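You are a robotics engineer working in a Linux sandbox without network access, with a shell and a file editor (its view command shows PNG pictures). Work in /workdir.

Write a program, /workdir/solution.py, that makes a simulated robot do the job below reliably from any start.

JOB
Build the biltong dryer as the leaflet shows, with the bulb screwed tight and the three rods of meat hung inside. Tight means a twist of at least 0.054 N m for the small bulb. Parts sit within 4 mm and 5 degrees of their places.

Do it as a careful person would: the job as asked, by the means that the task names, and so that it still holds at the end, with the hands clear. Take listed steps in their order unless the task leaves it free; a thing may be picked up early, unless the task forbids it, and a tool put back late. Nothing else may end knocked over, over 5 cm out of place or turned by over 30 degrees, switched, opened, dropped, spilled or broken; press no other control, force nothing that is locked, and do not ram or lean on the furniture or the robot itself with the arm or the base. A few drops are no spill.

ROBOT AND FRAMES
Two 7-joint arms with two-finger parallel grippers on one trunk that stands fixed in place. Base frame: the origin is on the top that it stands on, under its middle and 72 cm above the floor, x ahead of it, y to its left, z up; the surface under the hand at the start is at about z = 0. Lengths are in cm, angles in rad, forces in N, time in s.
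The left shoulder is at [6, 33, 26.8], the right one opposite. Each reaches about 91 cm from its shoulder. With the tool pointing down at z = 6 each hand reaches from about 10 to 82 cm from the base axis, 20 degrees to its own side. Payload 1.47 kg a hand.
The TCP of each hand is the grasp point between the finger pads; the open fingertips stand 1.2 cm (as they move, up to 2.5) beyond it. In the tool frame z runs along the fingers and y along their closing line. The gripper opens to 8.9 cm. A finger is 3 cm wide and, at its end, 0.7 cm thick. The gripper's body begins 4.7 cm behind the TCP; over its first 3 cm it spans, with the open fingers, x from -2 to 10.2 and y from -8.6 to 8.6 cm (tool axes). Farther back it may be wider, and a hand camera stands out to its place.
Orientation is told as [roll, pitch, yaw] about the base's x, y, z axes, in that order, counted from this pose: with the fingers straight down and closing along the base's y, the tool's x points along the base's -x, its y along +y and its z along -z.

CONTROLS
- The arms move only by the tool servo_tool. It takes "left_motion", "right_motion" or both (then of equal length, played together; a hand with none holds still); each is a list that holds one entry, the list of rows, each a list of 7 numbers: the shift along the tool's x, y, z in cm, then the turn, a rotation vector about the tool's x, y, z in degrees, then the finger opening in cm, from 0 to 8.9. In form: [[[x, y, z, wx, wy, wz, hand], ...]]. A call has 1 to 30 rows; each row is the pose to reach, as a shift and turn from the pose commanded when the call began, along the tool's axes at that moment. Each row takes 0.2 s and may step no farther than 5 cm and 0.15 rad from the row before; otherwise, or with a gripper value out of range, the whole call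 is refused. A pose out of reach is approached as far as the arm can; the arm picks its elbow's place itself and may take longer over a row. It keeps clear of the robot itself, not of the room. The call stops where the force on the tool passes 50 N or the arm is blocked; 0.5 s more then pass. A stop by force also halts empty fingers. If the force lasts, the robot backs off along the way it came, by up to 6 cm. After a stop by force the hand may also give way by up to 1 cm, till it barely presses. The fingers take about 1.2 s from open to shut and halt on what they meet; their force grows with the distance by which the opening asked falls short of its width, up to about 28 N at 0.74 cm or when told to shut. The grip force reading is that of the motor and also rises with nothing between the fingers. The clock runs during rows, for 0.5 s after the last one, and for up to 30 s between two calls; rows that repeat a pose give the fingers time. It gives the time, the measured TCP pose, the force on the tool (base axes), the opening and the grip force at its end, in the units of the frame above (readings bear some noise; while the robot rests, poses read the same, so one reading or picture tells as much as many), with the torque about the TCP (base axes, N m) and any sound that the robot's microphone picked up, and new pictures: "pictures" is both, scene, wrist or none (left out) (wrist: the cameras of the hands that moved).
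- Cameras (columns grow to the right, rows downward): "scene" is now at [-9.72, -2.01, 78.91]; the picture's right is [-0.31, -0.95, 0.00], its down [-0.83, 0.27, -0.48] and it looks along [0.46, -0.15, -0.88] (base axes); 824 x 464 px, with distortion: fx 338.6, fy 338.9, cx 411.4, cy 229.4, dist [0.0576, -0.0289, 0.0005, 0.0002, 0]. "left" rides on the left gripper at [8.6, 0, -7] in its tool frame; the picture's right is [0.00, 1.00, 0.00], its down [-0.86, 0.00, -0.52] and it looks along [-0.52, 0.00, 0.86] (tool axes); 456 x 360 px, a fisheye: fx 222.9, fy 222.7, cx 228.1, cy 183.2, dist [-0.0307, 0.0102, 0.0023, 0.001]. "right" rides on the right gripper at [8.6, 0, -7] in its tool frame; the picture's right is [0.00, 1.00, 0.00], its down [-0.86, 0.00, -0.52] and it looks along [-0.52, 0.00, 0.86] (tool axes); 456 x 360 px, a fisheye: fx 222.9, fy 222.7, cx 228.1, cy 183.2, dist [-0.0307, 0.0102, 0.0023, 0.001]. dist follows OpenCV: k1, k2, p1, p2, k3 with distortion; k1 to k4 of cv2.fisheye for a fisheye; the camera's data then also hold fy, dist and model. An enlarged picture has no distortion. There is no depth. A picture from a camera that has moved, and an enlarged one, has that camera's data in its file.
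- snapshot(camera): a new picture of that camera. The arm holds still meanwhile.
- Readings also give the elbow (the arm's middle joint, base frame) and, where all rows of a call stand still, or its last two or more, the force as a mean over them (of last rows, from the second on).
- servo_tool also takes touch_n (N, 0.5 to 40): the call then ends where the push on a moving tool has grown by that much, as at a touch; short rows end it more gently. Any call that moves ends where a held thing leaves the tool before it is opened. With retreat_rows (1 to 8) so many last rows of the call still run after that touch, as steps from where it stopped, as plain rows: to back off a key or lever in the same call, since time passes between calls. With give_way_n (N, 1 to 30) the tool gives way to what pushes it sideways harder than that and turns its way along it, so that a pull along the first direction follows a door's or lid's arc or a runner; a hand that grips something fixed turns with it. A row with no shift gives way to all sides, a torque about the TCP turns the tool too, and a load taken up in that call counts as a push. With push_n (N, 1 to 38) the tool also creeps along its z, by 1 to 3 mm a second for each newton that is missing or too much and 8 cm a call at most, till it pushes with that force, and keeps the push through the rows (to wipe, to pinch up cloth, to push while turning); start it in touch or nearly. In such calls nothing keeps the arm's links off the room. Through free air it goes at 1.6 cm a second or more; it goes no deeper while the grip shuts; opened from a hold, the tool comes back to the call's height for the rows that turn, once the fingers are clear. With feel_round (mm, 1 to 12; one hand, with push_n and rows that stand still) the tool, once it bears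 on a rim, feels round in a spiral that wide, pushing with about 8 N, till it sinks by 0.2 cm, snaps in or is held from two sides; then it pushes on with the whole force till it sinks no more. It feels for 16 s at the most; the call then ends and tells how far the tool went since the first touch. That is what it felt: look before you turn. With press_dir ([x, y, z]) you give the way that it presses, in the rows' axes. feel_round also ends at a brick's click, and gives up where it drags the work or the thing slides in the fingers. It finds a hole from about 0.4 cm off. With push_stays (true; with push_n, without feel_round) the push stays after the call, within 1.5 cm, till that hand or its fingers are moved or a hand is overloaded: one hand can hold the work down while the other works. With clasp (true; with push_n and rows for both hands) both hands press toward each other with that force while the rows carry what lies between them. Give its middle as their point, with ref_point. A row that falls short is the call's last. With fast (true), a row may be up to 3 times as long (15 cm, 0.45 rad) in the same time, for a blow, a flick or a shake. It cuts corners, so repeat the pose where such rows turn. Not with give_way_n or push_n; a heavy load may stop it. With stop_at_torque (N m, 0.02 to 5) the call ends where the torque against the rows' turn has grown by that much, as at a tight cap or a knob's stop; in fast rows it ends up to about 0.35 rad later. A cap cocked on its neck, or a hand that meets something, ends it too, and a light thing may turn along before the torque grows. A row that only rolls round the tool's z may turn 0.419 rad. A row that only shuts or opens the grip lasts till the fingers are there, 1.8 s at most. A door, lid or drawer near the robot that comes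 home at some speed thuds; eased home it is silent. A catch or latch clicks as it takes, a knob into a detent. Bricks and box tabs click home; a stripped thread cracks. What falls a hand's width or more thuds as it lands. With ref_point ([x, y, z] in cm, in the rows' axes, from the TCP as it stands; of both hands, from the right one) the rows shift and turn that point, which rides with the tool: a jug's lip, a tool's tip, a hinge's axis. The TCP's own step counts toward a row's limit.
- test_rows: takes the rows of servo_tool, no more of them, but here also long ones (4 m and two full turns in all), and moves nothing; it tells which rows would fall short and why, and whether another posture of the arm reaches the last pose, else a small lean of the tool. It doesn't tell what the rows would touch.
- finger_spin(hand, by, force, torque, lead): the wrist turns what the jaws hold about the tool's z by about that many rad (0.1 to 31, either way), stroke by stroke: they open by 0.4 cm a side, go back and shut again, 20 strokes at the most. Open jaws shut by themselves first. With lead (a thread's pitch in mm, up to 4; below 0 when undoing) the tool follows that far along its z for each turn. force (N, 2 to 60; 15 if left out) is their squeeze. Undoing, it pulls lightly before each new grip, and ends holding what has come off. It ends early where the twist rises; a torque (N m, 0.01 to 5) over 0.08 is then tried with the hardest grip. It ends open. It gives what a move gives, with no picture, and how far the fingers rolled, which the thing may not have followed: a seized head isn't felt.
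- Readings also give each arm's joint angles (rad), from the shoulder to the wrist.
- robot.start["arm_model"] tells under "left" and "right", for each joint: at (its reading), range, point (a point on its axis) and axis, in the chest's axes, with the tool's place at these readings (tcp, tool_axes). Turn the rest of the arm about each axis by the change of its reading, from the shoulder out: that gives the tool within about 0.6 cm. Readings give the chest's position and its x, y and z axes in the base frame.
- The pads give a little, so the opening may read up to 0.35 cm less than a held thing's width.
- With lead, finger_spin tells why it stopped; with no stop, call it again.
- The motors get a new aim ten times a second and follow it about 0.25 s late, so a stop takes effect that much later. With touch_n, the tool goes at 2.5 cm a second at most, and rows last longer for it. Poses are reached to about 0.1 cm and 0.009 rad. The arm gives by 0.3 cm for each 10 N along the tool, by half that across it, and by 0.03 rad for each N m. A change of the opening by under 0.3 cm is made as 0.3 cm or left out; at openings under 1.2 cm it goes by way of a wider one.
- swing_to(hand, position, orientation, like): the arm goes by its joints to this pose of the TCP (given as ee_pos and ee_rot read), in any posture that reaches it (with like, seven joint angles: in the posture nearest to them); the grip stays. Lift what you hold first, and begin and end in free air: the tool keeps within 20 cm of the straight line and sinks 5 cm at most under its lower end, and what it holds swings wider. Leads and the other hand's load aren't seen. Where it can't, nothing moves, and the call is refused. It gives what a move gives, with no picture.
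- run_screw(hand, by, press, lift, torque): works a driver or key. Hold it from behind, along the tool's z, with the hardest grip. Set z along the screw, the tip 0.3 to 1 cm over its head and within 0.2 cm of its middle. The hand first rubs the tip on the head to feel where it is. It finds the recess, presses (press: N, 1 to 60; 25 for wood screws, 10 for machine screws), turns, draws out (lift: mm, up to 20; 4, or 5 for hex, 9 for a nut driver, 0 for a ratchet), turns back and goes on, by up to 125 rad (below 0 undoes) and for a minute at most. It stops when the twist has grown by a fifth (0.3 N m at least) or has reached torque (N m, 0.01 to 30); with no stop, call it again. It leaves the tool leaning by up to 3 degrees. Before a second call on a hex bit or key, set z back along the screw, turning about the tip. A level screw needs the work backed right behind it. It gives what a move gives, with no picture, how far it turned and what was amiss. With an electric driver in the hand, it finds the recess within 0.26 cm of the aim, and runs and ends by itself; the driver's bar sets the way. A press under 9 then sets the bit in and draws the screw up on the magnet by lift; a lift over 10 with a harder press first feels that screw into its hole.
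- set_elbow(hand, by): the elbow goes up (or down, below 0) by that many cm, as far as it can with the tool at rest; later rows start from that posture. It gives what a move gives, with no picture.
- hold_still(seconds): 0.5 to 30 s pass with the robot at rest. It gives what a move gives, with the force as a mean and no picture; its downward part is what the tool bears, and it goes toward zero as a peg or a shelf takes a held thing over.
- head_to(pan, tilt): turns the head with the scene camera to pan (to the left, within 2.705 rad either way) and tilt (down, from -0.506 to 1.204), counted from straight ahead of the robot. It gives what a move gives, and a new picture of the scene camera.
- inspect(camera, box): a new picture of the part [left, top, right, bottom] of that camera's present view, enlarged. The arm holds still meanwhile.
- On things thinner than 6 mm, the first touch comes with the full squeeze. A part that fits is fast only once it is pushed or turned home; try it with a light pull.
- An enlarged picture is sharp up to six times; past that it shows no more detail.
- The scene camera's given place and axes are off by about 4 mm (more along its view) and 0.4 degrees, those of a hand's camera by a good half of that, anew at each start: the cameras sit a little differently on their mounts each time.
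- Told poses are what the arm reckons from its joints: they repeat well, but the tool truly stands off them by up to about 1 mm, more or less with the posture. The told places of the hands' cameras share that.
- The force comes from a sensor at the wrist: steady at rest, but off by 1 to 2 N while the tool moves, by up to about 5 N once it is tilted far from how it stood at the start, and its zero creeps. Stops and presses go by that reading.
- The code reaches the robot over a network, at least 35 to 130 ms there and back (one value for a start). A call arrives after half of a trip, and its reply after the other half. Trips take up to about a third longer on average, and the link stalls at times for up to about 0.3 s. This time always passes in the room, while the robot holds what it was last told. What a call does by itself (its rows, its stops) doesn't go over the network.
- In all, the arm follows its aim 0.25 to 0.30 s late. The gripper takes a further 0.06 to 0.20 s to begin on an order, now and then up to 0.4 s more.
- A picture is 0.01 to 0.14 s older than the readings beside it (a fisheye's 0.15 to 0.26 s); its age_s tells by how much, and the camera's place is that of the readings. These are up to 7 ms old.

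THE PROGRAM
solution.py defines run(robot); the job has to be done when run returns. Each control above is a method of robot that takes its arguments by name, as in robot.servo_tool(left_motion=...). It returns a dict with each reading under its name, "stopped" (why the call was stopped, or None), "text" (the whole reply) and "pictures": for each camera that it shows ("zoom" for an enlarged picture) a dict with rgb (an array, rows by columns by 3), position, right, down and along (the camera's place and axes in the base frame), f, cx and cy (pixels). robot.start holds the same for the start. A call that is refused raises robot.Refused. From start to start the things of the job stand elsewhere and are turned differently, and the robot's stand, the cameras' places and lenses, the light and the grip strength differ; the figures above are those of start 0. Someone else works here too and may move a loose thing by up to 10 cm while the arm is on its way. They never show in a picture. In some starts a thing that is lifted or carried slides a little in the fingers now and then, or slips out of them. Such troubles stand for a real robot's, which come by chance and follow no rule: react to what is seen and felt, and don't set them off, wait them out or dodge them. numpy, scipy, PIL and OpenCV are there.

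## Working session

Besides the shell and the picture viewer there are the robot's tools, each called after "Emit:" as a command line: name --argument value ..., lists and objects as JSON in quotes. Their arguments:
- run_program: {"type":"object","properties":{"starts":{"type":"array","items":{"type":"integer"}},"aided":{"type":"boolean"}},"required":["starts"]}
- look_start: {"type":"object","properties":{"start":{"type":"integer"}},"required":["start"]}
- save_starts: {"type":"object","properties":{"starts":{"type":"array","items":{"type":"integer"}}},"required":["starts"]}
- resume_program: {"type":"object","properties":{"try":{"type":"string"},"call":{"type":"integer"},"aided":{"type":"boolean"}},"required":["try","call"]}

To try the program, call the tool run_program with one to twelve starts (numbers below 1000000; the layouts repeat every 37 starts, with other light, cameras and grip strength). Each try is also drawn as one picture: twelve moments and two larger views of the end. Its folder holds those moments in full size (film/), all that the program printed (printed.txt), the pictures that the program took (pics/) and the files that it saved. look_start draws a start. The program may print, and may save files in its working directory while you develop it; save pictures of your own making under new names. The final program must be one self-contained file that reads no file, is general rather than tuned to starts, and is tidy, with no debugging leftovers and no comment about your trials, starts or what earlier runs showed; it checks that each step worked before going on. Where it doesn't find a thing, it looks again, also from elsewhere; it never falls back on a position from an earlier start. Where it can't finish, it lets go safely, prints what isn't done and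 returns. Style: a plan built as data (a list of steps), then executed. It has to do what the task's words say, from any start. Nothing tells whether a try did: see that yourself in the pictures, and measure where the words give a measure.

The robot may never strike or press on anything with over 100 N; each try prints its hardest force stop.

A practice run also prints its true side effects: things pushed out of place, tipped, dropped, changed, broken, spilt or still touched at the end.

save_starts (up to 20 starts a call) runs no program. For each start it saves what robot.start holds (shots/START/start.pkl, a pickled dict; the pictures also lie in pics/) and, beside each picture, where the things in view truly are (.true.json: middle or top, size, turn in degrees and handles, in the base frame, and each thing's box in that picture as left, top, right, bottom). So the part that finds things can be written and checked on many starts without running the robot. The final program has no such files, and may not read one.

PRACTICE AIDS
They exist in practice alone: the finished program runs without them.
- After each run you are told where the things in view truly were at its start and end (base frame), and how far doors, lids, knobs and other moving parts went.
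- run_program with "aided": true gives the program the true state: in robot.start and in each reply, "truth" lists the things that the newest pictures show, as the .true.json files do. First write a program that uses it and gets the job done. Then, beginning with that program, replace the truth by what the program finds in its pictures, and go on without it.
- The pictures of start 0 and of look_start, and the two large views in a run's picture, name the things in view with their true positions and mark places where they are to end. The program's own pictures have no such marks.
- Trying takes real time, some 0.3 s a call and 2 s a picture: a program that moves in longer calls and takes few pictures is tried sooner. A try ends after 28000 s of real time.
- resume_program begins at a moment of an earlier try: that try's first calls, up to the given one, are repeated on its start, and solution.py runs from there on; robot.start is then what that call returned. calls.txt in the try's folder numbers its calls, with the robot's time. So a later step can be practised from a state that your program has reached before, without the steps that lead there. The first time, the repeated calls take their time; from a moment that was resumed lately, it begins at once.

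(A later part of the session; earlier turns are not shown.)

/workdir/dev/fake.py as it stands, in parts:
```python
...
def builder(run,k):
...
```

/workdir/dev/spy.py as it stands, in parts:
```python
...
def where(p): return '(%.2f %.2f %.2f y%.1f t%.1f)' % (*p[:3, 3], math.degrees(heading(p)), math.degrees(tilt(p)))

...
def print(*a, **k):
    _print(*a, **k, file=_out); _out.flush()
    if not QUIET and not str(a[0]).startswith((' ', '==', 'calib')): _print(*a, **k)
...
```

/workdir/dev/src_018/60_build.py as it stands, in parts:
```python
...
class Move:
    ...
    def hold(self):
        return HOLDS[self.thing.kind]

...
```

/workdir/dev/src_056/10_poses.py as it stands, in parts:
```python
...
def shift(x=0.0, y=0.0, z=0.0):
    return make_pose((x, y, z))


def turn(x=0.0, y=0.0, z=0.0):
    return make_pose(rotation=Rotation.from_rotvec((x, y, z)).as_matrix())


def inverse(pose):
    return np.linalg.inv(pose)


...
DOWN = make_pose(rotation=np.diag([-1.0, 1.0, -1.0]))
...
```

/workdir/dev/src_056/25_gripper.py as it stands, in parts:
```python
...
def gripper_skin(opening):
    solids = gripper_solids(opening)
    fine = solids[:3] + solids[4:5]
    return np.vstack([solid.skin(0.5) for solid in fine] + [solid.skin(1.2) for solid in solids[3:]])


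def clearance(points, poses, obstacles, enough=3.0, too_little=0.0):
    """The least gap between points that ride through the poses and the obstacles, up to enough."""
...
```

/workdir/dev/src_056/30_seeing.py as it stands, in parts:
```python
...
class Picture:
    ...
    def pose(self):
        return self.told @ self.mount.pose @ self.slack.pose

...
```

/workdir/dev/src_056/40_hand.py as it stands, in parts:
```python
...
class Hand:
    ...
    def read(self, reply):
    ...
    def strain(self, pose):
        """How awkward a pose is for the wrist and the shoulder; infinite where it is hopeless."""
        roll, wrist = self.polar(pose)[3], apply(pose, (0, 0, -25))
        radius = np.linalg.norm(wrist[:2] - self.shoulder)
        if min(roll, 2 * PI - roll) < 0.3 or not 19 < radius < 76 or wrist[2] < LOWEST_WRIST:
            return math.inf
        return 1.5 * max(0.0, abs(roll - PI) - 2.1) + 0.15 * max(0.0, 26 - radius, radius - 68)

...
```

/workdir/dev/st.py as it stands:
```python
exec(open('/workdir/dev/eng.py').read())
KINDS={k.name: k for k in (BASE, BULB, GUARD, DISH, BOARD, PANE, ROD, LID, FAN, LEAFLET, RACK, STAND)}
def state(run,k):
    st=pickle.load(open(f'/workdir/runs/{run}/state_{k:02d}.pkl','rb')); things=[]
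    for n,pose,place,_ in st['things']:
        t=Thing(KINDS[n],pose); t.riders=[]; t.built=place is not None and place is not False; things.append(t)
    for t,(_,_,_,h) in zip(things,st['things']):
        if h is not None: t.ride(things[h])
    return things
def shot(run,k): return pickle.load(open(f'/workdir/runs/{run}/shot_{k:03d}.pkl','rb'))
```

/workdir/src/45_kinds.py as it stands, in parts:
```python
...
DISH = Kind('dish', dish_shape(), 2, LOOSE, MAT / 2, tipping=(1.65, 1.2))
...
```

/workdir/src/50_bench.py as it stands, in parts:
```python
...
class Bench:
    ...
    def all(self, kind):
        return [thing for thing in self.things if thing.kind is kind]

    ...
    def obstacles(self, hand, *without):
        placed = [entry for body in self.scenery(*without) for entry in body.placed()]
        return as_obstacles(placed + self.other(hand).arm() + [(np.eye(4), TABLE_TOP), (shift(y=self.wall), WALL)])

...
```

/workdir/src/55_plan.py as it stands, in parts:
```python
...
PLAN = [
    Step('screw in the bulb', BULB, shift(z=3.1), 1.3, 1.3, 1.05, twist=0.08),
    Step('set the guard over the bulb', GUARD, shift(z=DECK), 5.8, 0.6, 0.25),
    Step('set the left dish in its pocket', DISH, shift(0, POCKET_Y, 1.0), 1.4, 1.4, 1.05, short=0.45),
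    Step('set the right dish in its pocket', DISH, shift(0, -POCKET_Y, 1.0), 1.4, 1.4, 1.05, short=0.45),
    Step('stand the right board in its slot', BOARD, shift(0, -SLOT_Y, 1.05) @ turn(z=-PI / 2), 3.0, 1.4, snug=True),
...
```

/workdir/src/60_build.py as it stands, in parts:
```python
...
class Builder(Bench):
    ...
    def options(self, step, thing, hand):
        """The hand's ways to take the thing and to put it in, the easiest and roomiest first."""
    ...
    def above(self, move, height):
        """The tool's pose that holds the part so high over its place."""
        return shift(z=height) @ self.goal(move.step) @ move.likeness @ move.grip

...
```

```bash
cd /workdir && awk '/== step 2/,0' runs/062_start25/log.txt | grep -v "   cand" | cut -c1-230 | head -120
```

```text
== step 2 set the left dish in its pocket calls 126 cpu 68 [0.29, -0.22]
  take left (23.36 50.41 4.06 y-163.8 t0.4) put (35.56 3.54 4.44 y89.5 t0.0)
   elbow left [-6.82 25.51 52.61] -0.213 None
   examine dish 0.64 0.52 0.64 (24.60 46.21 0.59 y-73.8 t0.4) -> (24.29 45.93 0.72 y-73.9 t0.3) 40
   examine dish 0.82 (24.29 45.93 0.72 y-73.9 t0.3) -> (24.28 45.92 0.70 y-73.7 t0.6) 42
   near 0.88
   gripped 340.5 [23.11, 50.17, 4.18] F [-0.6, 0.1, 1.6] T [-0.15, -0.12, -0.03] w 0.32   
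   examine dish 0.71 (24.28 45.92 0.70 y-73.7 t0.6) -> (24.24 45.91 0.68 y-73.6 t0.7) 43
   travel stop 347.8 [35.54, 3.53, 12.08] F [-0.4, 0.1, -0.6] T [-0.02, -0.06, 0.01] w 0.0 the held thing left the tool; the comman  
   travel not possible left (35.56 3.54 7.04 y89.5 t0.0)
SLIP dish (31.15 3.57 8.62 y179.5 t0.2) 347.8
set the left dish in its pocket: the dish slipped from the fingers
   base 0.89 (31.08 -3.22 -0.02 y-0.5 t0.0)
   examine dish 0.49 0.60 0.45 0.43 (31.13 3.58 0.99 y179.5 t0.0) -> (31.18 3.48 -0.02 y179.5 t5.5) 46
   planned 0.48 [ 0.099  0.199 -0.069  0.007 -0.005  0.012]
   placed [-0.054  0.091 -1.006  0.096 -0.003 -0.001]
   elbow left [ 5.29 30.6  56.5 ] 0.489 None
   elbow left [-1.49 38.32 55.11] 0.061 None
   examine dish 0.62 0.57 0.57 0.63 0.63 0.63 0.64 0.55 0.38 0.59 0.56 0.54 0.63 (29.88 13.05 2.69 y-176.5 t87.9) -> (29.86 13.01 2.71 y-176.2 t87.1) 55
  take left (33.99 17.19 2.91 y93.9 t57.3) put (26.73 3.61 4.88 y-90.5 t29.8)
   travel stop 459.4 [33.97, 23.86, 12.08] F [0.3, 0.5, 4.6] T [0.13, -0.25, -0.03] w 2.65 the force on the tool passed its limit a  
   travel not possible left (33.52 23.90 7.24 y93.9 t57.3)
set the left dish in its pocket: the hand was stopped on its way
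   elbow left [ 5.4 40.8 55.5] -0.339 None
   examine dish 0.49 0.49 0.48 0.26 0.45 0.23 0.41 0.44 0.47 0.24 0.27 0.25 0.45 (29.78 16.57 2.07 y-175.5 t61.9) -> (29.73 16.78 2.08 y-175.3 t65.8) 64
  take left (34.33 13.53 3.77 y-85.7 t36.0) put (35.53 3.54 4.88 y-90.5 t29.8)
   elbow left [16.79 25.21 53.4 ] 0.51 None
   examine dish 0.48 0.51 0.50 0.46 0.49 (29.73 16.78 2.08 y-175.3 t65.8) -> (29.77 16.39 2.75 y-177.2 t63.5) 65
   examine dish 0.43 (29.77 16.39 2.75 y-177.2 t63.5) -> (29.72 16.39 2.66 y-177.0 t63.2) 67
   near 0.34
   failed 564.4 [34.78, 11.43, 7.14] F [0.1, -0.1, -0.1] T [0.05, 0.02, 0.04] w 2.65 the force on the tool changed by as much  
set the left dish in its pocket: the dish was not where it had been
   examine dish 0.69 0.69 0.49 0.69 0.69 0.68 0.68 0.58 0.67 0.69 0.68 0.69 0.59 (29.82 13.09 2.61 y-175.9 t88.4) -> (29.88 13.06 2.73 y-175.9 t87.5) 76
   elbow left [13.1  25.5  54.71] 0.492 None
   elbow left [-0.9  31.49 55.7 ] 0.508 None
   elbow right [ 19.59 -32.61  53.29] -0.428 None
   elbow right [  1.8  -36.49  56.09] -0.574 None
   travel not possible right (30.65 -58.22 32.13 y180.0 t11.5)
  take left (33.96 17.28 2.92 y94.3 t57.7) put (26.73 3.61 4.88 y-90.5 t29.8)
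   travel stop 763.7 [34.09, 24.12, 12.09] F [-1.2, 0.8, 3.2] T [-0.01, -0.26, 0.08] w 2.56 the force on the tool passed its limit a  
   travel not possible left (33.42 24.02 7.20 y94.3 t57.7)
set the left dish in its pocket: the hand was stopped on its way
   elbow left [-10.2   34.09  51.69] 0.239 None
   examine dish 0.49 0.50 0.50 0.32 0.48 0.48 0.48 0.54 0.29 0.44 0.31 0.51 0.55 (30.02 10.35 3.08 y174.3 t88.7) -> (29.97 12.92 3.30 y9.6 t87.3) 108
set the left dish in its pocket: neither hand can take the dish to its place
   examine dish 0.48 0.49 0.47 0.33 0.43 0.44 0.48 0.46 0.32 0.47 0.41 0.38 0.52 (29.98 10.38 2.25 y5.2 t87.7) -> (29.13 12.90 1.92 y-1.8 t98.4) 117
   examine dish 0.33 0.27 0.29 (29.70 15.58 2.44 y-176.5 t1.7) -> (29.70 15.52 2.47 y-176.1 t1.8) 120
set the left dish in its pocket: neither hand can take the dish to its place
   examine dish 0.49 0.49 0.32 0.36 0.46 0.40 0.44 0.49 0.31 0.40 0.32 0.44 0.54 (30.01 10.39 2.29 y4.3 t87.7) -> (29.31 12.94 1.65 y-9.4 t98.4) 129
   examine dish 0.30 0.26 0.29 (29.71 15.41 2.30 y-177.4 t4.2) -> (29.66 15.37 2.42 y-176.7 t3.5) 132
   elbow left [18.8  30.79 53.6 ] -0.494 None
   elbow left [ 0.28 34.   56.  ] -0.264 None
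   elbow right [ 19.59 -32.69  53.31] -0.419 None
   elbow right [  1.9  -36.3   56.11] -0.552 None
   travel not possible right (30.65 -58.22 32.13 y180.0 t11.5)
set the left dish in its pocket: neither hand can take the dish to its place
   elbow left [-8.1  40.29 52.  ] 0.017 None
   examine dish 0.50 0.49 0.54 0.27 0.47 0.47 0.46 0.51 0.30 0.41 0.35 0.43 0.54 (30.07 10.40 2.24 y5.3 t87.8) -> (29.12 12.89 1.98 y-0.5 t98.5) 164
   examine dish 0.33 0.25 0.25 (29.69 15.57 2.39 y-176.3 t0.2) -> (29.55 15.95 2.79 y-176.2 t11.5) 167
   elbow left [-7.11 34.89 53.39] -0.215 None
set the left dish in its pocket: neither hand can take the dish to its place
   examine dish 0.45 0.44 0.32 0.27 0.33 0.33 0.52 0.55 0.31 0.46 0.31 0.49 0.48 (30.00 10.39 2.28 y-175.6 t87.6) -> (29.92 12.95 1.55 y-9.3 t98.5) 176
   examine dish 0.33 0.26 0.29 (29.71 15.55 2.46 y-176.4 t0.2) -> (29.65 15.54 2.54 y-176.0 t0.2) 179
  take left (25.27 15.23 6.00 y94.0 t0.2) put (26.73 3.61 4.43 y89.5 t0.0)
   examine dish 0.37 0.51 0.41 (29.65 15.54 2.54 y-176.0 t0.2) -> (29.52 15.52 -0.13 y-173.8 t9.7) 180
   examine dish 0.40 (29.52 15.52 -0.13 y-173.8 t9.7) -> (29.52 15.51 -0.13 y-173.6 t9.8) 182
   near 0.23
   failed 1357.3 [26.53, 15.38, 8.43] F [0.8, -0.2, -0.6] T [0.02, 0.14, 0.02] w 2.6   
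set the left dish in its pocket: the dish was not where it had been
   examine dish 0.45 0.45 0.50 0.47 0.42 0.35 0.47 0.50 0.32 0.56 0.38 0.43 0.55 (30.16 10.35 2.41 y4.1 t88.9) -> (29.57 10.35 3.22 y177.2 t86.3) 191
   elbow left [18.71 31.02 53.59] -0.456 None
   elbow left [ 0.09 34.21 55.99] -0.283 None
   elbow right [ 19.4  -32.7   53.41] -0.417 None
   elbow right [  1.79 -36.3   56.1 ] -0.559 None
   travel not possible right (30.65 -58.22 32.13 y180.0 t11.5)
  take left (33.68 14.49 3.97 y89.8 t56.7) put (26.73 3.61 4.88 y-90.5 t29.8)
   elbow left [ 6.29 39.61 55.8 ] -1.068 None
   examine dish 0.52 0.53 0.55 0.52 0.57 (29.57 10.35 3.22 y177.2 t86.3) -> (29.74 10.30 2.80 y-179.2 t84.2) 215
   examine dish 0.39 (29.74 10.30 2.80 y-179.2 t84.2) -> (29.85 10.49 1.59 y179.7 t81.2) 217
   near 0.45
   failed 1563.3 [33.74, 15.28, 3.31] F [1.0, -0.2, -0.8] T [-0.05, 0.08, -0.09] w 2.6 the force on the tool changed by as much  
set the left dish in its pocket: the dish was not where it had been
   elbow left [ 2.1  34.7  56.29] 0.091 None
   examine dish 0.37 0.41 0.38 0.30 0.37 0.31 0.40 0.41 0.35 0.40 0.36 0.36 0.42 (29.79 11.63 2.64 y178.3 t47.6) -> (30.01 13.83 3.87 y174.8 t127.6) 226
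   elbow left [-0.2  32.4  55.89] 0.419 None
   elbow right [ 19.4  -32.79  53.39] -0.401 None
   elbow right [  1.92 -36.18  56.1 ] -0.545 None
   travel not possible right (30.65 -58.22 32.13 y180.0 t11.5)
set the left dish in its pocket: neither hand can take the dish to its place
   examine dish 0.33 0.33 0.43 0.39 0.34 0.36 0.34 (29.83 12.14 2.60 y-2.8 t4.7) -> (30.29 15.91 2.12 y177.0 t69.3) 258
   elbow left [13.61 25.91 54.71] 0.611 None
   elbow left [-0.2  32.49 55.9 ] 0.407 None
   elbow right [ 19.59 -32.71  53.32] -0.405 None
   elbow right [  1.82 -36.11  56.1 ] -0.538 None
   travel not possible right (30.65 -58.22 32.13 y180.0 t11.5)
  take left (25.69 12.52 3.47 y-93.1 t39.5) put (26.73 3.61 4.88 y-90.5 t29.8)
   examine dish 0.49 0.44 0.44 0.38 0.50 (30.29 15.91 2.12 y177.0 t69.3) -> (30.04 15.27 3.94 y179.1 t70.3) 282
   examine dish 0.45 (30.04 15.27 3.94 y179.1 t70.3) -> (29.99 15.31 3.96 y179.9 t69.1) 284
   near 0.46
   failed 1930.8 [25.11, 10.26, 6.91] F [0.6, 0.1, -1.1] T [0.1, 0.04, 0.07] w 2.6 the force on the tool changed by as much  
set the left dish in its pocket: the dish lies the other way up
GIVE UP 2 too many attempts to set the left dish in its pocket have failed
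```

View /workdir/runs/062_start25/film.png

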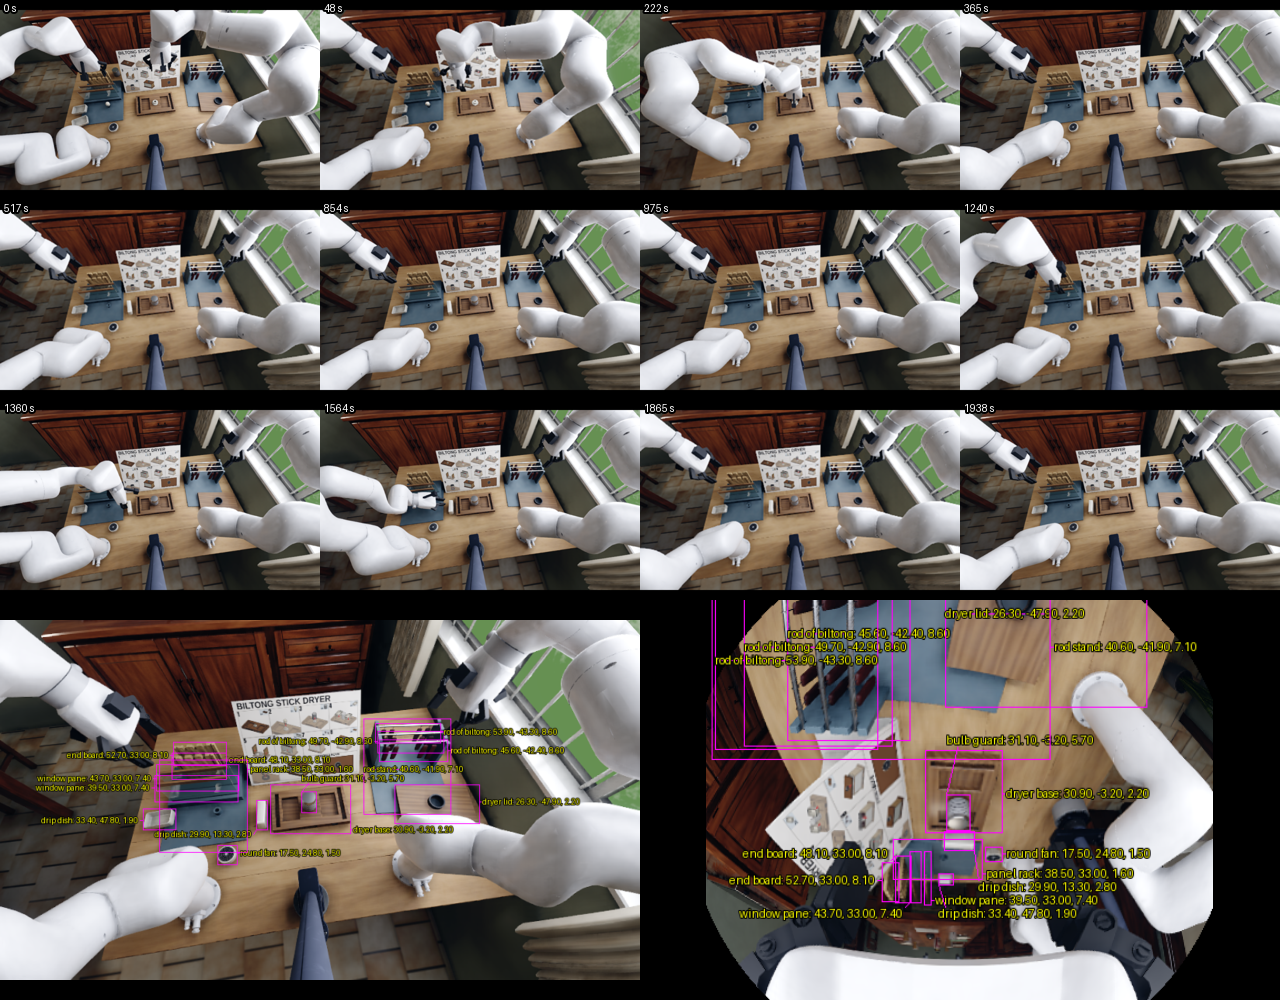

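```bash
cd /workdir && awk '/== step 6/,0' runs/062_start139/log.txt | grep -v "   cand\|elbow" | cut -c1-230 | head -90; cat src/25_gripper.py
```

```text
== step 6 slide the far pane down its grooves calls 266 cpu 165 [-0.051, -0.288]
  take left (39.39 23.03 13.62 y89.9 t0.1) put (36.63 -13.36 15.36 y89.9 t0.1)
   examine rack 0.76 (38.38 23.03 -0.16 y-0.1 t0.1) -> (38.34 23.00 -0.16 y-0.1 t0.1) 96
   examine pane 0.72 (39.34 23.00 0.54 y-0.1 t0.1) -> (39.21 23.05 0.49 y-0.3 t0.5) 95
   examine pane 0.80 (39.21 23.05 0.49 y-0.3 t0.5) -> (39.12 23.16 0.43 y-0.3 t1.1) 98
   near 0.87
   gripped 576.0 [39.39, 23.03, 13.48] F [0.5, 0.2, 0.4] T [-0.01, -0.05, 0.08] w 0.75   
   examine pane 0.68 (39.12 23.16 0.43 y-0.3 t1.1) -> (39.13 23.37 0.48 y-0.4 t1.6) 99
   travel stop 578.7 [39.31, 23.02, 28.0] F [-0.3, 0.6, -0.4] T [-0.09, -0.04, 0.0] w 0.0 the held thing left the tool; the comman  
   travel not possible left (36.63 -13.36 29.96 y89.9 t0.1)
SLIP pane (39.13 23.23 14.93 y-0.4 t1.2) 578.7
slide the far pane down its grooves: the pane slipped from the fingers
  take left (39.34 23.02 13.50 y-90.3 t1.1) put (36.63 -13.36 15.36 y89.9 t0.1)
   examine pane 0.38 0.36 0.34 (39.12 23.16 0.43 y-0.3 t1.1) -> (38.94 23.74 0.29 y-0.1 t0.5) 100
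   failed 587.7 [39.49, 22.92, 21.53] F [-0.2, 0.4, 0.3] T [-0.06, -0.03, 0.0] w 2.79   
slide the far pane down its grooves: the pane was not where it had been
   examine pane 0.84 0.34 0.45 0.48 0.84 0.87 0.58 0.63 0.35 0.87 0.39 0.37 0.46 (37.73 23.38 3.35 y179.5 t99.9) -> (37.74 23.41 3.16 y-179.5 t99.1) 110
  take left (24.86 18.85 3.69 y90.3 t9.1) put (40.50 2.55 44.66 y180.0 t90.0)
   examine pane 0.85 0.77 0.63 0.65 0.68 (37.74 23.41 3.16 y0.5 t99.1) -> (37.69 23.51 3.06 y-0.3 t99.3) 111
   examine pane 0.88 (37.69 23.51 3.06 y-0.3 t99.3) -> (37.69 23.52 3.05 y-0.2 t101.0) 113
   near 0.95
   failed 698.0 [24.7, 19.0, 3.72] F [-1.1, 0.8, 2.3] T [-0.14, 0.01, -0.06] w 2.79 the force on the tool changed by as much  
slide the far pane down its grooves: the pane was not where it had been
   examine pane 0.51 0.51 0.38 0.16 0.43 0.55 0.18 0.41 0.40 0.45 0.56 0.29 (12.64 23.16 -0.39 y-0.3 t83.2) -> (13.13 23.21 4.99 y0.3 t109.5) 122
   examine pane 0.89 0.83 0.74 0.40 0.89 0.80 0.82 0.63 0.44 0.79 0.89 0.57 0.64 (37.81 23.31 2.63 y-179.6 t97.0) -> (37.75 23.30 3.16 y-179.5 t99.2) 125
   no reach: ['row 28 (row 28: the arm is stretched; short by 0.5 cm and 0.017 rad; another posture of the arm reaches the last pose)']
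   no reach: ['row 28 (row 28: the arm is stretched; short by 0.5 cm and 0.017 rad; another posture of the arm reaches the last pose)']
   no reach: ['row 28 (row 28: the arm is stretched; short by 0.8 cm and 0.035 rad; another posture of the arm reaches the last pose)']
   no reach: ['row 26, 27 (row 26: the arm is stretched; short by 1.8 cm and 0.122 rad; another posture of the arm reaches the last pose)']
  take left (24.87 18.73 3.67 y-89.6 t9.2) put (31.50 -2.55 44.66 y180.0 t90.0)
   examine pane 0.81 0.73 0.76 0.53 0.82 (37.75 23.30 3.16 y0.5 t99.2) -> (37.73 23.38 3.11 y0.4 t98.5) 126
   examine pane 0.83 (37.73 23.38 3.11 y0.4 t98.5) -> (37.71 23.34 3.12 y0.0 t98.5) 128
   near 0.88
   gripped 830.8 [24.82, 18.68, 3.83] F [-0.4, 0.7, 0.6] T [-0.18, -0.01, -0.06] w 1.44   
   examine pane 0.74 (37.71 23.34 3.12 y0.0 t98.5) -> (37.78 22.97 3.05 y0.1 t99.0) 129
LEANT ['the left forearm leant on something, up to 12 N'] [14.71  5.2  33.01] [1.316, 1.19, -0.265, 0.326, -1.522, 2.794, -0.213]
   travel stop 837.9 [31.56, -2.5, 44.44] F [3.1, 1.5, 1.7] T [-0.25, 0.05, 0.44] w 0.0 the held thing left the tool; the comman  
   travel not possible left (31.50 -2.55 44.66 y180.0 t90.0)
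SLIP pane (36.02 0.12 31.78 y-90.0 t0.3) 837.9
slide the far pane down its grooves: the pane slipped from the fingers
   no reach: ['row 5, 6, 7, 8, 9, 10, 11, 12, 13, 14, 15, 16, 17, 18, 19 (row 5: the arm is stretched; short by 1.1 cm and 0.105 rad; another posture of the arm re
   travel not possible right (40.26 -64.12 31.53 y-134.2 t2.9)
   travel not possible right (30.72 -68.37 32.02 y180.0 t11.5)
   examine pane 0.32 0.34 0.34 (61.45 -51.43 -0.11 y177.9 t1.3) -> (61.25 -51.52 -0.02 y177.6 t1.6) 160
slide the far pane down its grooves: neither hand can take the pane to its place
   travel not possible right (71.27 -66.15 31.65 y180.0 t2.9)
   travel not possible right (65.35 -72.06 31.65 y90.0 t2.9)
   no reach: ['row 6, 7, 8, 9, 10, 11, 12, 13 (row 6: the arm is stretched; short by 0.8 cm and 0.105 rad; no clear posture reaches the last pose from here; it doe
   no reach: ['row 6, 7, 8, 9, 10, 11, 12, 13 (row 6: the arm is stretched; short by 0.8 cm and 0.105 rad; no clear posture reaches the last pose from here; it doe
   travel not possible right (69.54 -61.96 31.65 y-135.0 t2.9)
   travel not possible right (69.54 -70.33 31.65 y135.0 t2.9)
   examine pane 0.47 0.45 0.49 0.57 0.39 0.23 (65.46 -59.45 1.01 y-96.8 t88.6) -> (65.25 -60.62 -0.16 y-90.1 t89.9) 169
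   no reach: ['row 10, 11, 12, 13, 14, 15, 16, 17 (row 10: the arm is stretched; short by 2.4 cm and 0.052 rad; no clear posture reaches the last pose from here; i
   no reach: ['row 15, 16, 17, 18, 19 (row 15: the arm is stretched; short by 1.0 cm and 0.017 rad; no clear posture reaches the last pose from here; it does with 
   no reach: ['row 20, 21, 22, 23 (row 20: the arm is stretched; short by 2.8 cm and 0.035 rad; no clear posture reaches the last pose from here; it does with the 
   no reach: ['row 12, 13, 14, 15, 16, 17, 18 (row 12: the arm is stretched; short by 1.2 cm and 0.035 rad; no clear posture reaches the last pose from here; it do
   no reach: ['row 6, 7, 8, 9, 10, 11, 12, 13, 14, 15, 16, 17, 18, 19, 20 (row 6: the arm is stretched; short by 0.5 cm and 0.0 rad; no clear posture reaches the l
   no reach: ['row 10, 11, 12, 13, 14, 15, 16, 17 (row 10: the arm is stretched; short by 2.4 cm and 0.052 rad; no clear posture reaches the last pose from here; i
   no reach: ['row 15, 16, 17, 18, 19 (row 15: the arm is stretched; short by 1.0 cm and 0.017 rad; no clear posture reaches the last pose from here; it does with 
   no reach: ['row 20, 21, 22, 23 (row 20: the arm is stretched; short by 2.8 cm and 0.035 rad; no clear posture reaches the last pose from here; it does with the 
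   no reach: ['row 12, 13, 14, 15, 16, 17, 18 (row 12: the arm is stretched; short by 1.2 cm and 0.035 rad; no clear posture reaches the last pose from here; it do
   no reach: ['row 6, 7, 8, 9, 10, 11, 12, 13, 14, 15, 16, 17, 18, 19, 20 (row 6: the arm is stretched; short by 0.5 cm and 0.0 rad; no clear posture reaches the l
   travel not possible right (76.67 -28.01 31.65 y-90.0 t2.9)
   no reach: ['row 16, 17, 18, 19, 20, 21, 22, 23, 24, 25, 26, 27, 28, 29, 30 (row 16: the arm is stretched; short by 1.8 cm and 0.244 rad; no clear posture reache
   no reach: ['row 24, 25, 26, 27, 28, 29, 30 (row 24: the arm is stretched; short by 1.0 cm and 0.087 rad; no clear posture reaches the last pose from here; it do
   no reach: ['row 26, 27, 28, 29, 30 (row 26: the arm is stretched; short by 0.7 cm and 0.035 rad; no clear posture reaches the last pose from here; it does with 
   no reach: ['row 13, 14, 15, 16, 17, 18, 19, 20, 21, 22, 23, 24, 25, 26, 27, 28, 29, 30 (row 13: the arm is stretched; short by 0.4 cm and 0.07 rad; no clear pos
   no reach: ['row 8, 9, 10, 11, 12, 13, 14, 15, 16, 17, 18, 19, 20, 21, 22, 23, 24, 25, 26, 27, 28, 29, 30 (row 8: the arm is stretched; short by 2.7 cm and 0.244
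   no reach: ['row 16, 17, 18, 19, 20, 21, 22, 23, 24, 25, 26, 27, 28, 29, 30 (row 16: the arm is stretched; short by 1.8 cm and 0.244 rad; no clear posture reache
   no reach: ['row 24, 25, 26, 27, 28, 29, 30 (row 24: the arm is stretched; short by 1.0 cm and 0.087 rad; no clear posture reaches the last pose from here; it do
   no reach: ['row 26, 27, 28, 29, 30 (row 26: the arm is stretched; short by 0.7 cm and 0.035 rad; no clear posture reaches the last pose from here; it does with 
   no reach: ['row 13, 14, 15, 16, 17, 18, 19, 20, 21, 22, 23, 24, 25, 26, 27, 28, 29, 30 (row 13: the arm is stretched; short by 0.4 cm and 0.07 rad; no clear pos
   no reach: ['row 8, 9, 10, 11, 12, 13, 14, 15, 16, 17, 18, 19, 20, 21, 22, 23, 24, 25, 26, 27, 28, 29, 30 (row 8: the arm is stretched; short by 2.7 cm and 0.244
   travel not possible right (76.67 -39.84 31.65 y90.0 t2.9)
   no reach: ['row 9, 10, 11, 12, 13, 14, 15, 16, 17, 18, 19 (row 9: the arm is stretched; short by 2.9 cm and 0.122 rad; no clear posture reaches the last pose fr
   no reach: ['row 14, 15, 16, 17, 18, 19, 20 (row 14: the arm is stretched; short by 1.1 cm and 0.035 rad; no clear posture reaches the last pose from here)']
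   no reach: ['row 19, 20, 21, 22, 23, 24 (row 19: the arm is stretched; short by 1.2 cm and 0.035 rad; no clear posture reaches the last pose from here)']
   no reach: ['row 13, 14, 15, 16, 17, 18, 19, 20, 21, 22, 23, 24 (row 13: the arm is stretched; short by 2.1 cm and 0.122 rad; no clear posture reaches the last p
   no reach: ['row 6, 7, 8, 9, 10, 11, 12, 13, 14, 15, 16, 17, 18, 19, 20, 21 (row 6: the arm is stretched; short by 0.8 cm and 0.017 rad; no clear posture reaches
   no reach: ['row 9, 10, 11, 12, 13, 14, 15, 16, 17, 18, 19 (row 9: the arm is stretched; short by 2.9 cm and 0.122 rad; no clear posture reaches the last pose fr
   no reach: ['row 14, 15, 16, 17, 18, 19, 20 (row 14: the arm is stretched; short by 1.1 cm and 0.035 rad; no clear posture reaches the last pose from here)']
   no reach: ['row 19, 20, 21, 22, 23, 24 (row 19: the arm is stretched; short by 1.2 cm and 0.035 rad; no clear posture reaches the last pose from here)']
   no reach: ['row 13, 14, 15, 16, 17, 18, 19, 20, 21, 22, 23, 24 (row 13: the arm is stretched; short by 2.1 cm and 0.122 rad; no clear posture reaches the last p
   no reach: ['row 6, 7, 8, 9, 10, 11, 12, 13, 14, 15, 16, 17, 18, 19, 20, 21 (row 6: the arm is stretched; short by 0.8 cm and 0.017 rad; no clear posture reaches
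   travel not possible right (80.85 -29.74 31.65 y-135.0 t2.9)
   no reach: ['row 12, 13, 14, 15, 16, 17, 18, 19, 20, 21, 22, 23, 24, 25, 26, 27, 28, 29, 30 (row 12: the arm is stretched; short by 0.7 cm and 0.07 rad; no clear
   no reach: ['row 21, 22, 23, 24, 25, 26, 27, 28, 29, 30 (row 21: the arm is stretched; short by 1.5 cm and 0.122 rad; no clear posture reaches the last pose from
   no reach: ['row 24, 25, 26, 27, 28, 29, 30 (row 24: the arm is stretched; short by 1.7 cm and 0.087 rad; no clear posture reaches the last pose from here)']
   no reach: ['row 11, 12, 13, 14, 15, 16, 17, 18, 19, 20, 21, 22, 23, 24, 25, 26, 27, 28, 29, 30 (row 11: the arm is stretched; short by 0.5 cm and 0.07 rad; no c
   no reach: ['row 7, 8, 9, 10, 11, 12, 13, 14, 15, 16, 17, 18, 19, 20, 21, 22, 23, 24, 25, 26, 27, 28, 29, 30 (row 7: the arm is stretched; short by 0.4 cm and 0.

def prism(half_x, outline):
    """A solid from an outline in y and z."""
    return Solid([(x, y, z) for x in (-half_x, half_x) for y, z in outline])


def finger_reach(opening):
    """How far the fingertips stand beyond the TCP."""
    return math.sqrt(5.5 ** 2 - (opening / 2 - 0.9) ** 2) - 3.0


@functools.cache
def gripper_solids(opening):
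    """The two pads, then the rest of the hand, in the tool's axes."""
    pad, tip = opening / 2, finger_reach(opening)
    solids = [prism(1.55, [(side * (pad + y), tip + z) for y, z in ((0, 0), (0.7, 0), (0.8, -3.8), (0, -3.8))])
              for side in (-1, 1)]
    for side in (-1, 1):
        rib = ((0.7, -0.6), (1.2, -1.3), (1.8, -3.7), (3.3, -5.8), (0.7, -5.8))
        elbow = ((pad + 0.5, tip - 4.2), (pad + 3.3, tip - 5.8), (pad + 4.1, tip - 7.6), (4.0, -10.0), (1.5, -7.6))
        solids += [prism(0.8, [(side * (pad + y), tip + z) for y, z in rib]),
                   prism(1.5, [(side * y, z) for y, z in elbow])]
    solids.append(Solid(rectangle(2.2, 3.5, -4.7) + rectangle(2.6, 5.5, -8) + rectangle(3.8, 5.5, -15, corner=2)))
    solids.append(block(1.15, 1.5, -11.9, -8.1, x=-4.55))
    solids.append(block(1.6, 1.6, -9.6, -5.6, x=9.0))
    solids.append(block(3.5, 1.6, -13, -9, x=6.5))
    solids.append(Solid(circle(5, -15, 12) + circle(5.5, -28, 12)))
    return solids


@functools.cache
def gripper_skin(opening):
    solids = gripper_solids(opening)
    fine = solids[:3] + solids[4:5]
    return np.vstack([solid.skin(0.5) for solid in fine] + [solid.skin(1.2) for solid in solids[3:]])


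def clearance(points, poses, obstacles, enough=3.0, too_little=0.0):
    """The least gap between points that ride through the poses and the obstacles, up to enough."""
    least = enough
    for pose in poses:
        moved = apply(pose, points)
        low, high = moved.min(axis=0), moved.max(axis=0)
        for place, solid, bounds in obstacles:
            if (bounds[0] - least < high).all() and (bounds[1] + least > low).all():
                near = moved[((moved > bounds[0] - least) & (moved < bounds[1] + least)).all(axis=1)]
                if len(near):
                    least = min(least, solid.gap(apply(place, near)).min())
        if least < too_little:
            break
    return least


def as_obstacles(placed):
    corners = [apply(pose, solid.corners) for pose, solid in placed]
    return [(inverse(pose), solid, (points.min(axis=0), points.max(axis=0)))
            for (pose, solid), points in zip(placed, corners)]
```

View /workdir/runs/062_start139/film.png

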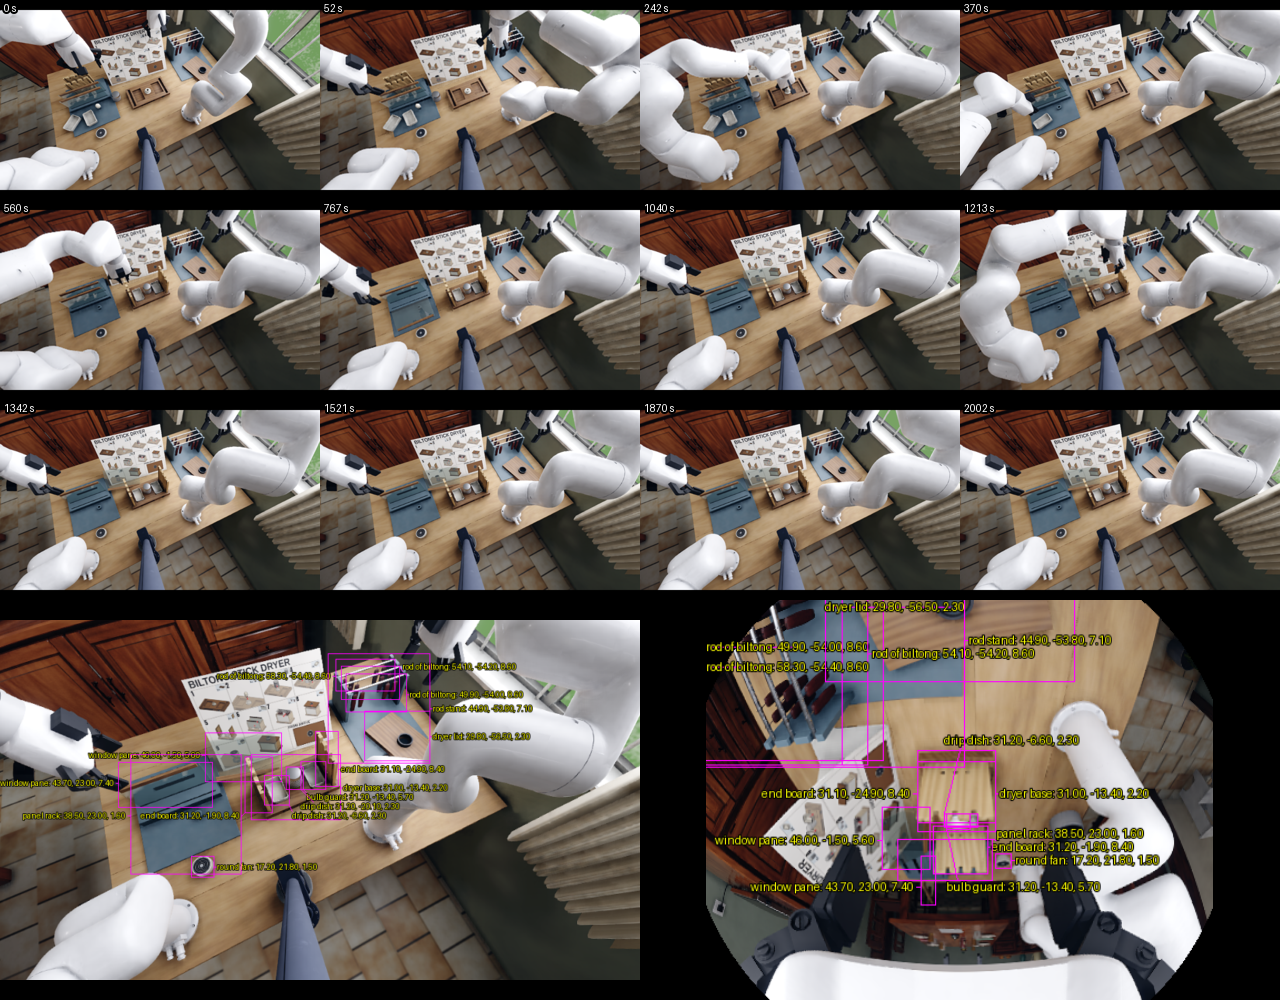

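```bash
cd /workdir && cat src/40_hand.py
```

```text
# ---------------------------------------------------------------- cameras and arms

INNERMOST, INNERMOST_VIEW = 22.0, 26.0
LOWEST_WRIST = 16.0
WOUND = 1.0
ELBOW_ROOM, ELBOW_DRIFT = 14.0, 0.7


class Camera:
    def __init__(self, robot, name, doubt):
        self.robot, self.name = robot, name
        self.mount = Estimate(np.eye(4), doubt)
        self.lens = Picture(robot.start['pictures'][name], self.mount)
        self.told = self.lens.told

    def box_round(self, points):
        """The box of the present view that holds the points."""
        rows, columns = self.lens.rgb.shape[:2]
        size = np.array([columns, rows])
        pixels = np.clip(self.lens.pixels(apply(inverse(self.told @ self.mount.pose), points)), 0, size)
        half = np.maximum(np.ptp(pixels, axis=0) / 2, size / 12)
        middle = np.clip((pixels.min(axis=0) + pixels.max(axis=0)) / 2, half, size - half)
        return [int(value) for value in (*(middle - half), *(middle + half))]

    def point(self, pan, tilt_down):
        """Turns the head that carries this camera."""
        self.told = Picture(self.robot.head_to(pan=pan, tilt=tilt_down)['pictures'][self.name], self.mount).told

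    def take(self, points=None, screens=()):
        """A picture of the whole view, or one enlarged round the points."""
        if points is None:
            data = self.robot.snapshot(camera=self.name)['pictures'][self.name]
        else:
            data = self.robot.inspect(camera=self.name, box=self.box_round(points))['pictures']['zoom']
        return Picture(data, self.mount, None, screens)


class Hand:
    """One arm with its gripper. Its aim is the pose last commanded, its pose the one measured."""

    def __init__(self, robot, side):
        self.robot, self.side = robot, side
        self.outward = 1 if side == 'left' else -1
        self.shoulder = np.array([6.0, 33.0 * self.outward])
        self.camera = Camera(robot, side, (0.25, 0.25, 0.5, 0.005, 0.005, 0.005))
        self.camera_place = inverse(self.told_pose(robot.start)) @ self.camera.told
        self.opening = OPEN
        self.read(robot.start)
        self.aim = self.pose

    def told_pose(self, reply):
        rotation = Rotation.from_euler('xyz', reply[self.side + '_ee_rot']).as_matrix()
        return make_pose(reply[self.side + '_ee_pos'], rotation) @ DOWN

    def read(self, reply):
        self.reply = reply
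        self.pose = self.told_pose(reply)
        self.camera.told = self.pose @ self.camera_place
        self.width = reply[self.side + '_grip_width']
        self.joints = reply[self.side + '_joint angles']
        self.elbow = np.array(reply[self.side + '_elbow'])
        self.fell_short = any('out of reach' in key for key in reply)
        self.blocked = 'blocked' in (reply.get('stopped') or '')
        if any('leant' in key for key in reply): print('LEANT', [key for key in reply if 'leant' in key], self.elbow, self.joints)  #DBG

    def placed(self):
        return [(self.pose, solid) for solid in gripper_solids(round(float(np.clip(self.width, 0, OPEN)), 1))]

    def arm(self):
        """The hand, the forearm and the upper arm as solids."""
        ball = np.array(circle(6, 0, 8) + circle(4, 4.5, 8) + circle(4, -4.5, 8))
        ends = (apply(self.pose, (0, 0, -28)), (*self.shoulder, 27))
        links = [Solid(np.vstack([ball + self.elbow, ball + end])) for end in ends]
        return self.placed() + [(np.eye(4), link) for link in links]

    def motion(self, poses):
        rows, last = [], np.zeros(3)
        for pose in poses:
            change = difference(self.aim, pose)
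            either_way = (change[3:], change[3:] - 2 * PI * unit(change[3:]))
            last = min(either_way, key=lambda vector: np.linalg.norm(vector - last))
            rows.append([*map(float, change[:3]), *map(float, np.degrees(last)), float(self.opening)])
        return {self.side + '_motion': [rows]}

    def follow(self, poses, **options):
        """Moves through the poses; returns whether nothing stopped the hand."""
        poses = [row for start, end in zip([self.aim, *poses], poses) for row in straight(start, end, 4.8)]
        for first in range(0, len(poses), 30):
            batch = poses[first:first + 30]
            self.read(self.robot.servo_tool(**self.motion(batch), **options))
            error = difference(batch[-1], self.pose)
            stopped = self.reply['stopped'] or self.fell_short
            strayed = np.linalg.norm(error[:3]) > 0.15 or np.linalg.norm(error[3:]) > 0.01
            self.aim = self.pose if stopped or strayed else nudged(batch[-1], 0.3 * error)
            if stopped:
                return False
        return True

    def retrace(self, poses):
        """Goes back to the first of the poses from wherever among them the hand is."""
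        nearest = np.argmin([separation(self.aim, pose, 10) for pose in poses])
        return self.line(poses[max(nearest - 1, 0)]) and self.follow(poses[:nearest][::-1])

    def line(self, goal, step=3.0, **options):
        return self.follow(straight(self.aim, goal, step), **options)

    def grip(self, opening):
        self.opening = opening
        self.follow([self.aim])

    @property
    def wound(self):
        """Whether the upper arm has turned so far about itself that the shoulder may come to its end."""
        return abs(self.joints[2]) > WOUND

    def raise_elbow(self, allowed=0.4):
        """Keeps the arm from winding up, as long as that can be done with the tool at rest."""
        if allowed < abs(self.joints[2]) < PI / 2:
            self.read(self.robot.set_elbow(hand=self.side, by=30))
            print('   elbow', self.side, self.elbow, self.joints[2], self.reply['stopped'])  #DBG

    def cruise(self, poses, wall):
        """Follows poses through free air. The elbow drifts sideways as the wrist rolls, so near the wall, which lies
        at that y, it is raised again every few rows."""
        while poses:
            count = int(np.clip((self.elbow[1] - wall - 4) / ELBOW_DRIFT, 5, 30))
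            if not self.follow(poses[:count]):
                return False
            poses = poses[count:]
            if self.elbow[1] - wall < ELBOW_ROOM: print('   near wall %.1f' % (self.elbow[1] - wall), self.joints[2], count)  #DBG
            if self.elbow[1] - wall < ELBOW_ROOM:
                self.raise_elbow(0.1)
        self.raise_elbow()
        return True

    def swing(self, goal):
        """Goes by the joints into the arm's plain posture at the goal, straying on the way. Returns whether it went."""
        bearing, _, _, roll, _, _ = self.polar(goal)
        plain = [-self.outward * bearing, -0.6, 0.0, 2.2, 0.0, 1.5, self.outward * (roll - PI)]
        angles = Rotation.from_matrix((goal @ inverse(DOWN))[:3, :3]).as_euler('xyz')
        print('   swing', self.side, self.joints)  #DBG
        try:
            self.read(self.robot.swing_to(hand=self.side, position=goal[:3, 3].tolist(), orientation=angles.tolist(),
                                          like=list(map(float, plain))))
        except self.robot.Refused:
            print('   swung not')  #DBG
            return False
        self.aim = self.pose
        print('   swung', self.joints, self.reply['stopped'])  #DBG
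        return not self.reply['stopped']

    def polar(self, pose):
        """Bearing and radius from the shoulder, height, the wrist's roll and the two leans."""
        x, y = pose[:2, 3] - self.shoulder
        bearing, yaw = math.atan2(y, x), heading(pose @ inverse(DOWN))
        leans = rotvec(pose @ inverse(DOWN) @ turn(z=-yaw))[:2]
        return np.array([bearing, math.hypot(x, y), pose[2, 3], (yaw - bearing) % (2 * PI), *leans])

    def strain(self, pose):
        """How awkward a pose is for the wrist and the shoulder; infinite where it is hopeless."""
        roll, wrist = self.polar(pose)[3], apply(pose, (0, 0, -25))
        radius = np.linalg.norm(wrist[:2] - self.shoulder)
        if min(roll, 2 * PI - roll) < 0.3 or not 19 < radius < 76 or wrist[2] < LOWEST_WRIST:
            return math.inf
        return 1.5 * max(0.0, abs(roll - PI) - 2.1) + 0.15 * max(0.0, 26 - radius, radius - 68)

    def viewpoint(self, target, bearing, elevation, reach):
        """The pose that puts the camera on that bearing and elevation from the target, clear of the fingers, but so far
        from the shoulder that the elbow does not stick out behind."""
        eye = np.add(target, reach * np.array([math.cos(bearing) * math.cos(elevation),
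                                               math.sin(bearing) * math.cos(elevation), math.sin(elevation)]))
        pose = shift(*eye) @ tool_pose((0, 0, 0), bearing + PI, elevation - 1.25) @ shift(-8.6, 0, 7)
        outwards = pose[:2, 3] - self.shoulder
        return shift(*unit(outwards) * max(0.0, INNERMOST_VIEW - np.linalg.norm(outwards))) @ pose

    def sweep(self, start, goal, bulge=0.0):
        """Poses round the shoulder from start to goal, bulging outwards by so much, that never roll the wrist
        through its stop."""
        first, last = self.polar(start), self.polar(goal)
        close_by = level_distance(start, self.aim) < 12
        if close_by and np.allclose(start[:3, :3], self.aim[:3, :3], atol=0.05):
            roll = PI + self.outward * self.joints[6]
            first[3] = roll + wrap(first[3] - roll)
        span = last - first
        length = math.hypot(span[0] * (max(first[1], last[1]) + max(bulge, 0)), abs(span[1]) + PI * abs(bulge), span[2])
        count = max(1, math.ceil(max(length / 4.0, math.hypot(span[0] + span[3], span[4], span[5]) / 0.13)))
        poses = []
        for share in np.arange(1, count + 1) / count:
            bearing, radius, z, roll, lean_x, lean_y = first + share * span
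            radius = max(radius + bulge * math.sin(PI * share), min(radius, INNERMOST))
            place = self.shoulder + radius * np.array([math.cos(bearing), math.sin(bearing)])
            poses.append(shift(*place, z) @ turn(lean_x, lean_y) @ turn(z=bearing + roll) @ DOWN)
        return poses

    def way(self, start, goal, height, lead, bulge):
        """Straight up to the height, lead cm towards the goal, on round the shoulder, and straight down."""
        above_start, above_goal = (shift(z=max(0.0, height - pose[2, 3])) @ pose for pose in (start, goal))
        ahead = shift(*lead * unit(above_goal[:2, 3] - above_start[:2, 3])) @ above_start
        across = [above_start] + straight(above_start, ahead, 2.0) + self.sweep(ahead, above_goal, bulge)
        return straight(start, above_start, 4.0), across, [above_goal] + straight(above_goal, goal, 4.0)

    def reaches(self, poses):
        picks = np.unique(np.linspace(0, len(poses) - 1, 30).round().astype(int))
        reply = self.robot.test_rows(**self.motion([poses[k] for k in picks]))
        if 'every row is in reach' not in reply['text']: print('   no reach:', str([v for k, v in reply.items() if 'short' in k])[:150])  #DBG
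        return 'every row is in reach' in reply['text']
```

```bash
cd /workdir && cat dev/fake.py && cat > dev/t74.py <<'EOF'
exec(open('dev/fake.py').read())
def show(b, step, thing, hand, n=6):
    for m in b.options(step, thing, hand)[:n]:
        obs = b.obstacles(hand, thing)
        fall = [shift(z=u) @ m.hover for u in (0, 2, 4, 6, 9, 12)]
        print(hand.side, where(m.taking @ inverse(DOWN)), 'put', where(b.above(m, 0) @ inverse(DOWN)), 'gap take %.2f over %.2f' % (
            clearance(gripper_skin(m.hold.opening), [m.taking], obs, 1.5), clearance(gripper_skin(m.hold.opening), fall, obs, 1.5)), 'strain %.2f' % hand.strain(m.taking))
b = builder('062_start25', 2)
d = min(b.all(DISH), key=lambda t: abs(t.pose[0, 3] - 24.5))
for sign in (1, -1):
    p = shift(29.86, 13.01, 2.71) @ turn(z=math.radians(-176.2)) @ turn(x=sign * math.radians(87.1))
    print('axis', p[:3, 2], (p @ DISH.middle)[:3, 3])
    d.pose = p; d.handled = True
    for h in b.hands: show(b, PLAN[2], d, h)
EOF
python3 dev/t74.py
```

```text
exec(open('/workdir/dev/st.py').read())
def say(*a): pass
class Fake:
    Refused=RuntimeError
    def test_rows(s,**k): return {'text':'every row is in reach'}
def builder(run,k):
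    st=pickle.load(open(f'/workdir/runs/{run}/state_{k:02d}.pkl','rb')); r=Fake(); r.start=st['start']; b=Builder(r)
    b.things=state(run,k); b.base=b.all(BASE)[0]; b.wall=st['wall'] if 'wall' in st else st['room'][1][:, 1].max()
    for c, m in zip((b.scene, b.hands[0].camera, b.hands[1].camera), st['mounts']): c.mount.pose = m; c.mount.doubt(FIXED)
    for h,(aim,op,rep) in zip(b.hands,st['hands']): h.aim,h.opening=aim,op; h.read(rep)
    b.safe_height=0.0
    def park(h):
        x,y=b.base.pose[:2,3]+(0,35*h.outward); ahead=6+math.sqrt(max(28**2-(y-h.shoulder[1])**2,18**2))
        h.aim=h.pose=tool_pose((ahead,y,36),math.atan2(-35*h.outward,x-ahead),-0.35); h.elbow=np.array([0,40*h.outward,55.])
    b.park=park
    return b
axis [-0.066  0.997  0.051] [29.774 14.305  2.776]
left (33.99 17.18 2.91 y93.8 t57.3) put (26.76 3.62 4.89 y-90.5 t29.8) gap take 0.23 over 0.43 strain 0.00
left (33.99 17.23 3.70 y93.8 t41.3) put (26.76 4.40 4.97 y-90.5 t45.9) gap take -0.03 over 0.36 strain 0.00
left (34.02 16.75 3.84 y-86.2 t26.9) put (26.77 4.57 4.50 y89.5 t60.2) gap take -0.03 over 0.77 strain 0.09
right (33.99 17.23 3.70 y93.8 t41.3) put (26.76 4.40 4.97 y-90.5 t45.9) gap take -0.03 over 0.36 strain 1.29
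axis [ 0.066 -0.997  0.051] [29.946 11.715  2.776]
```

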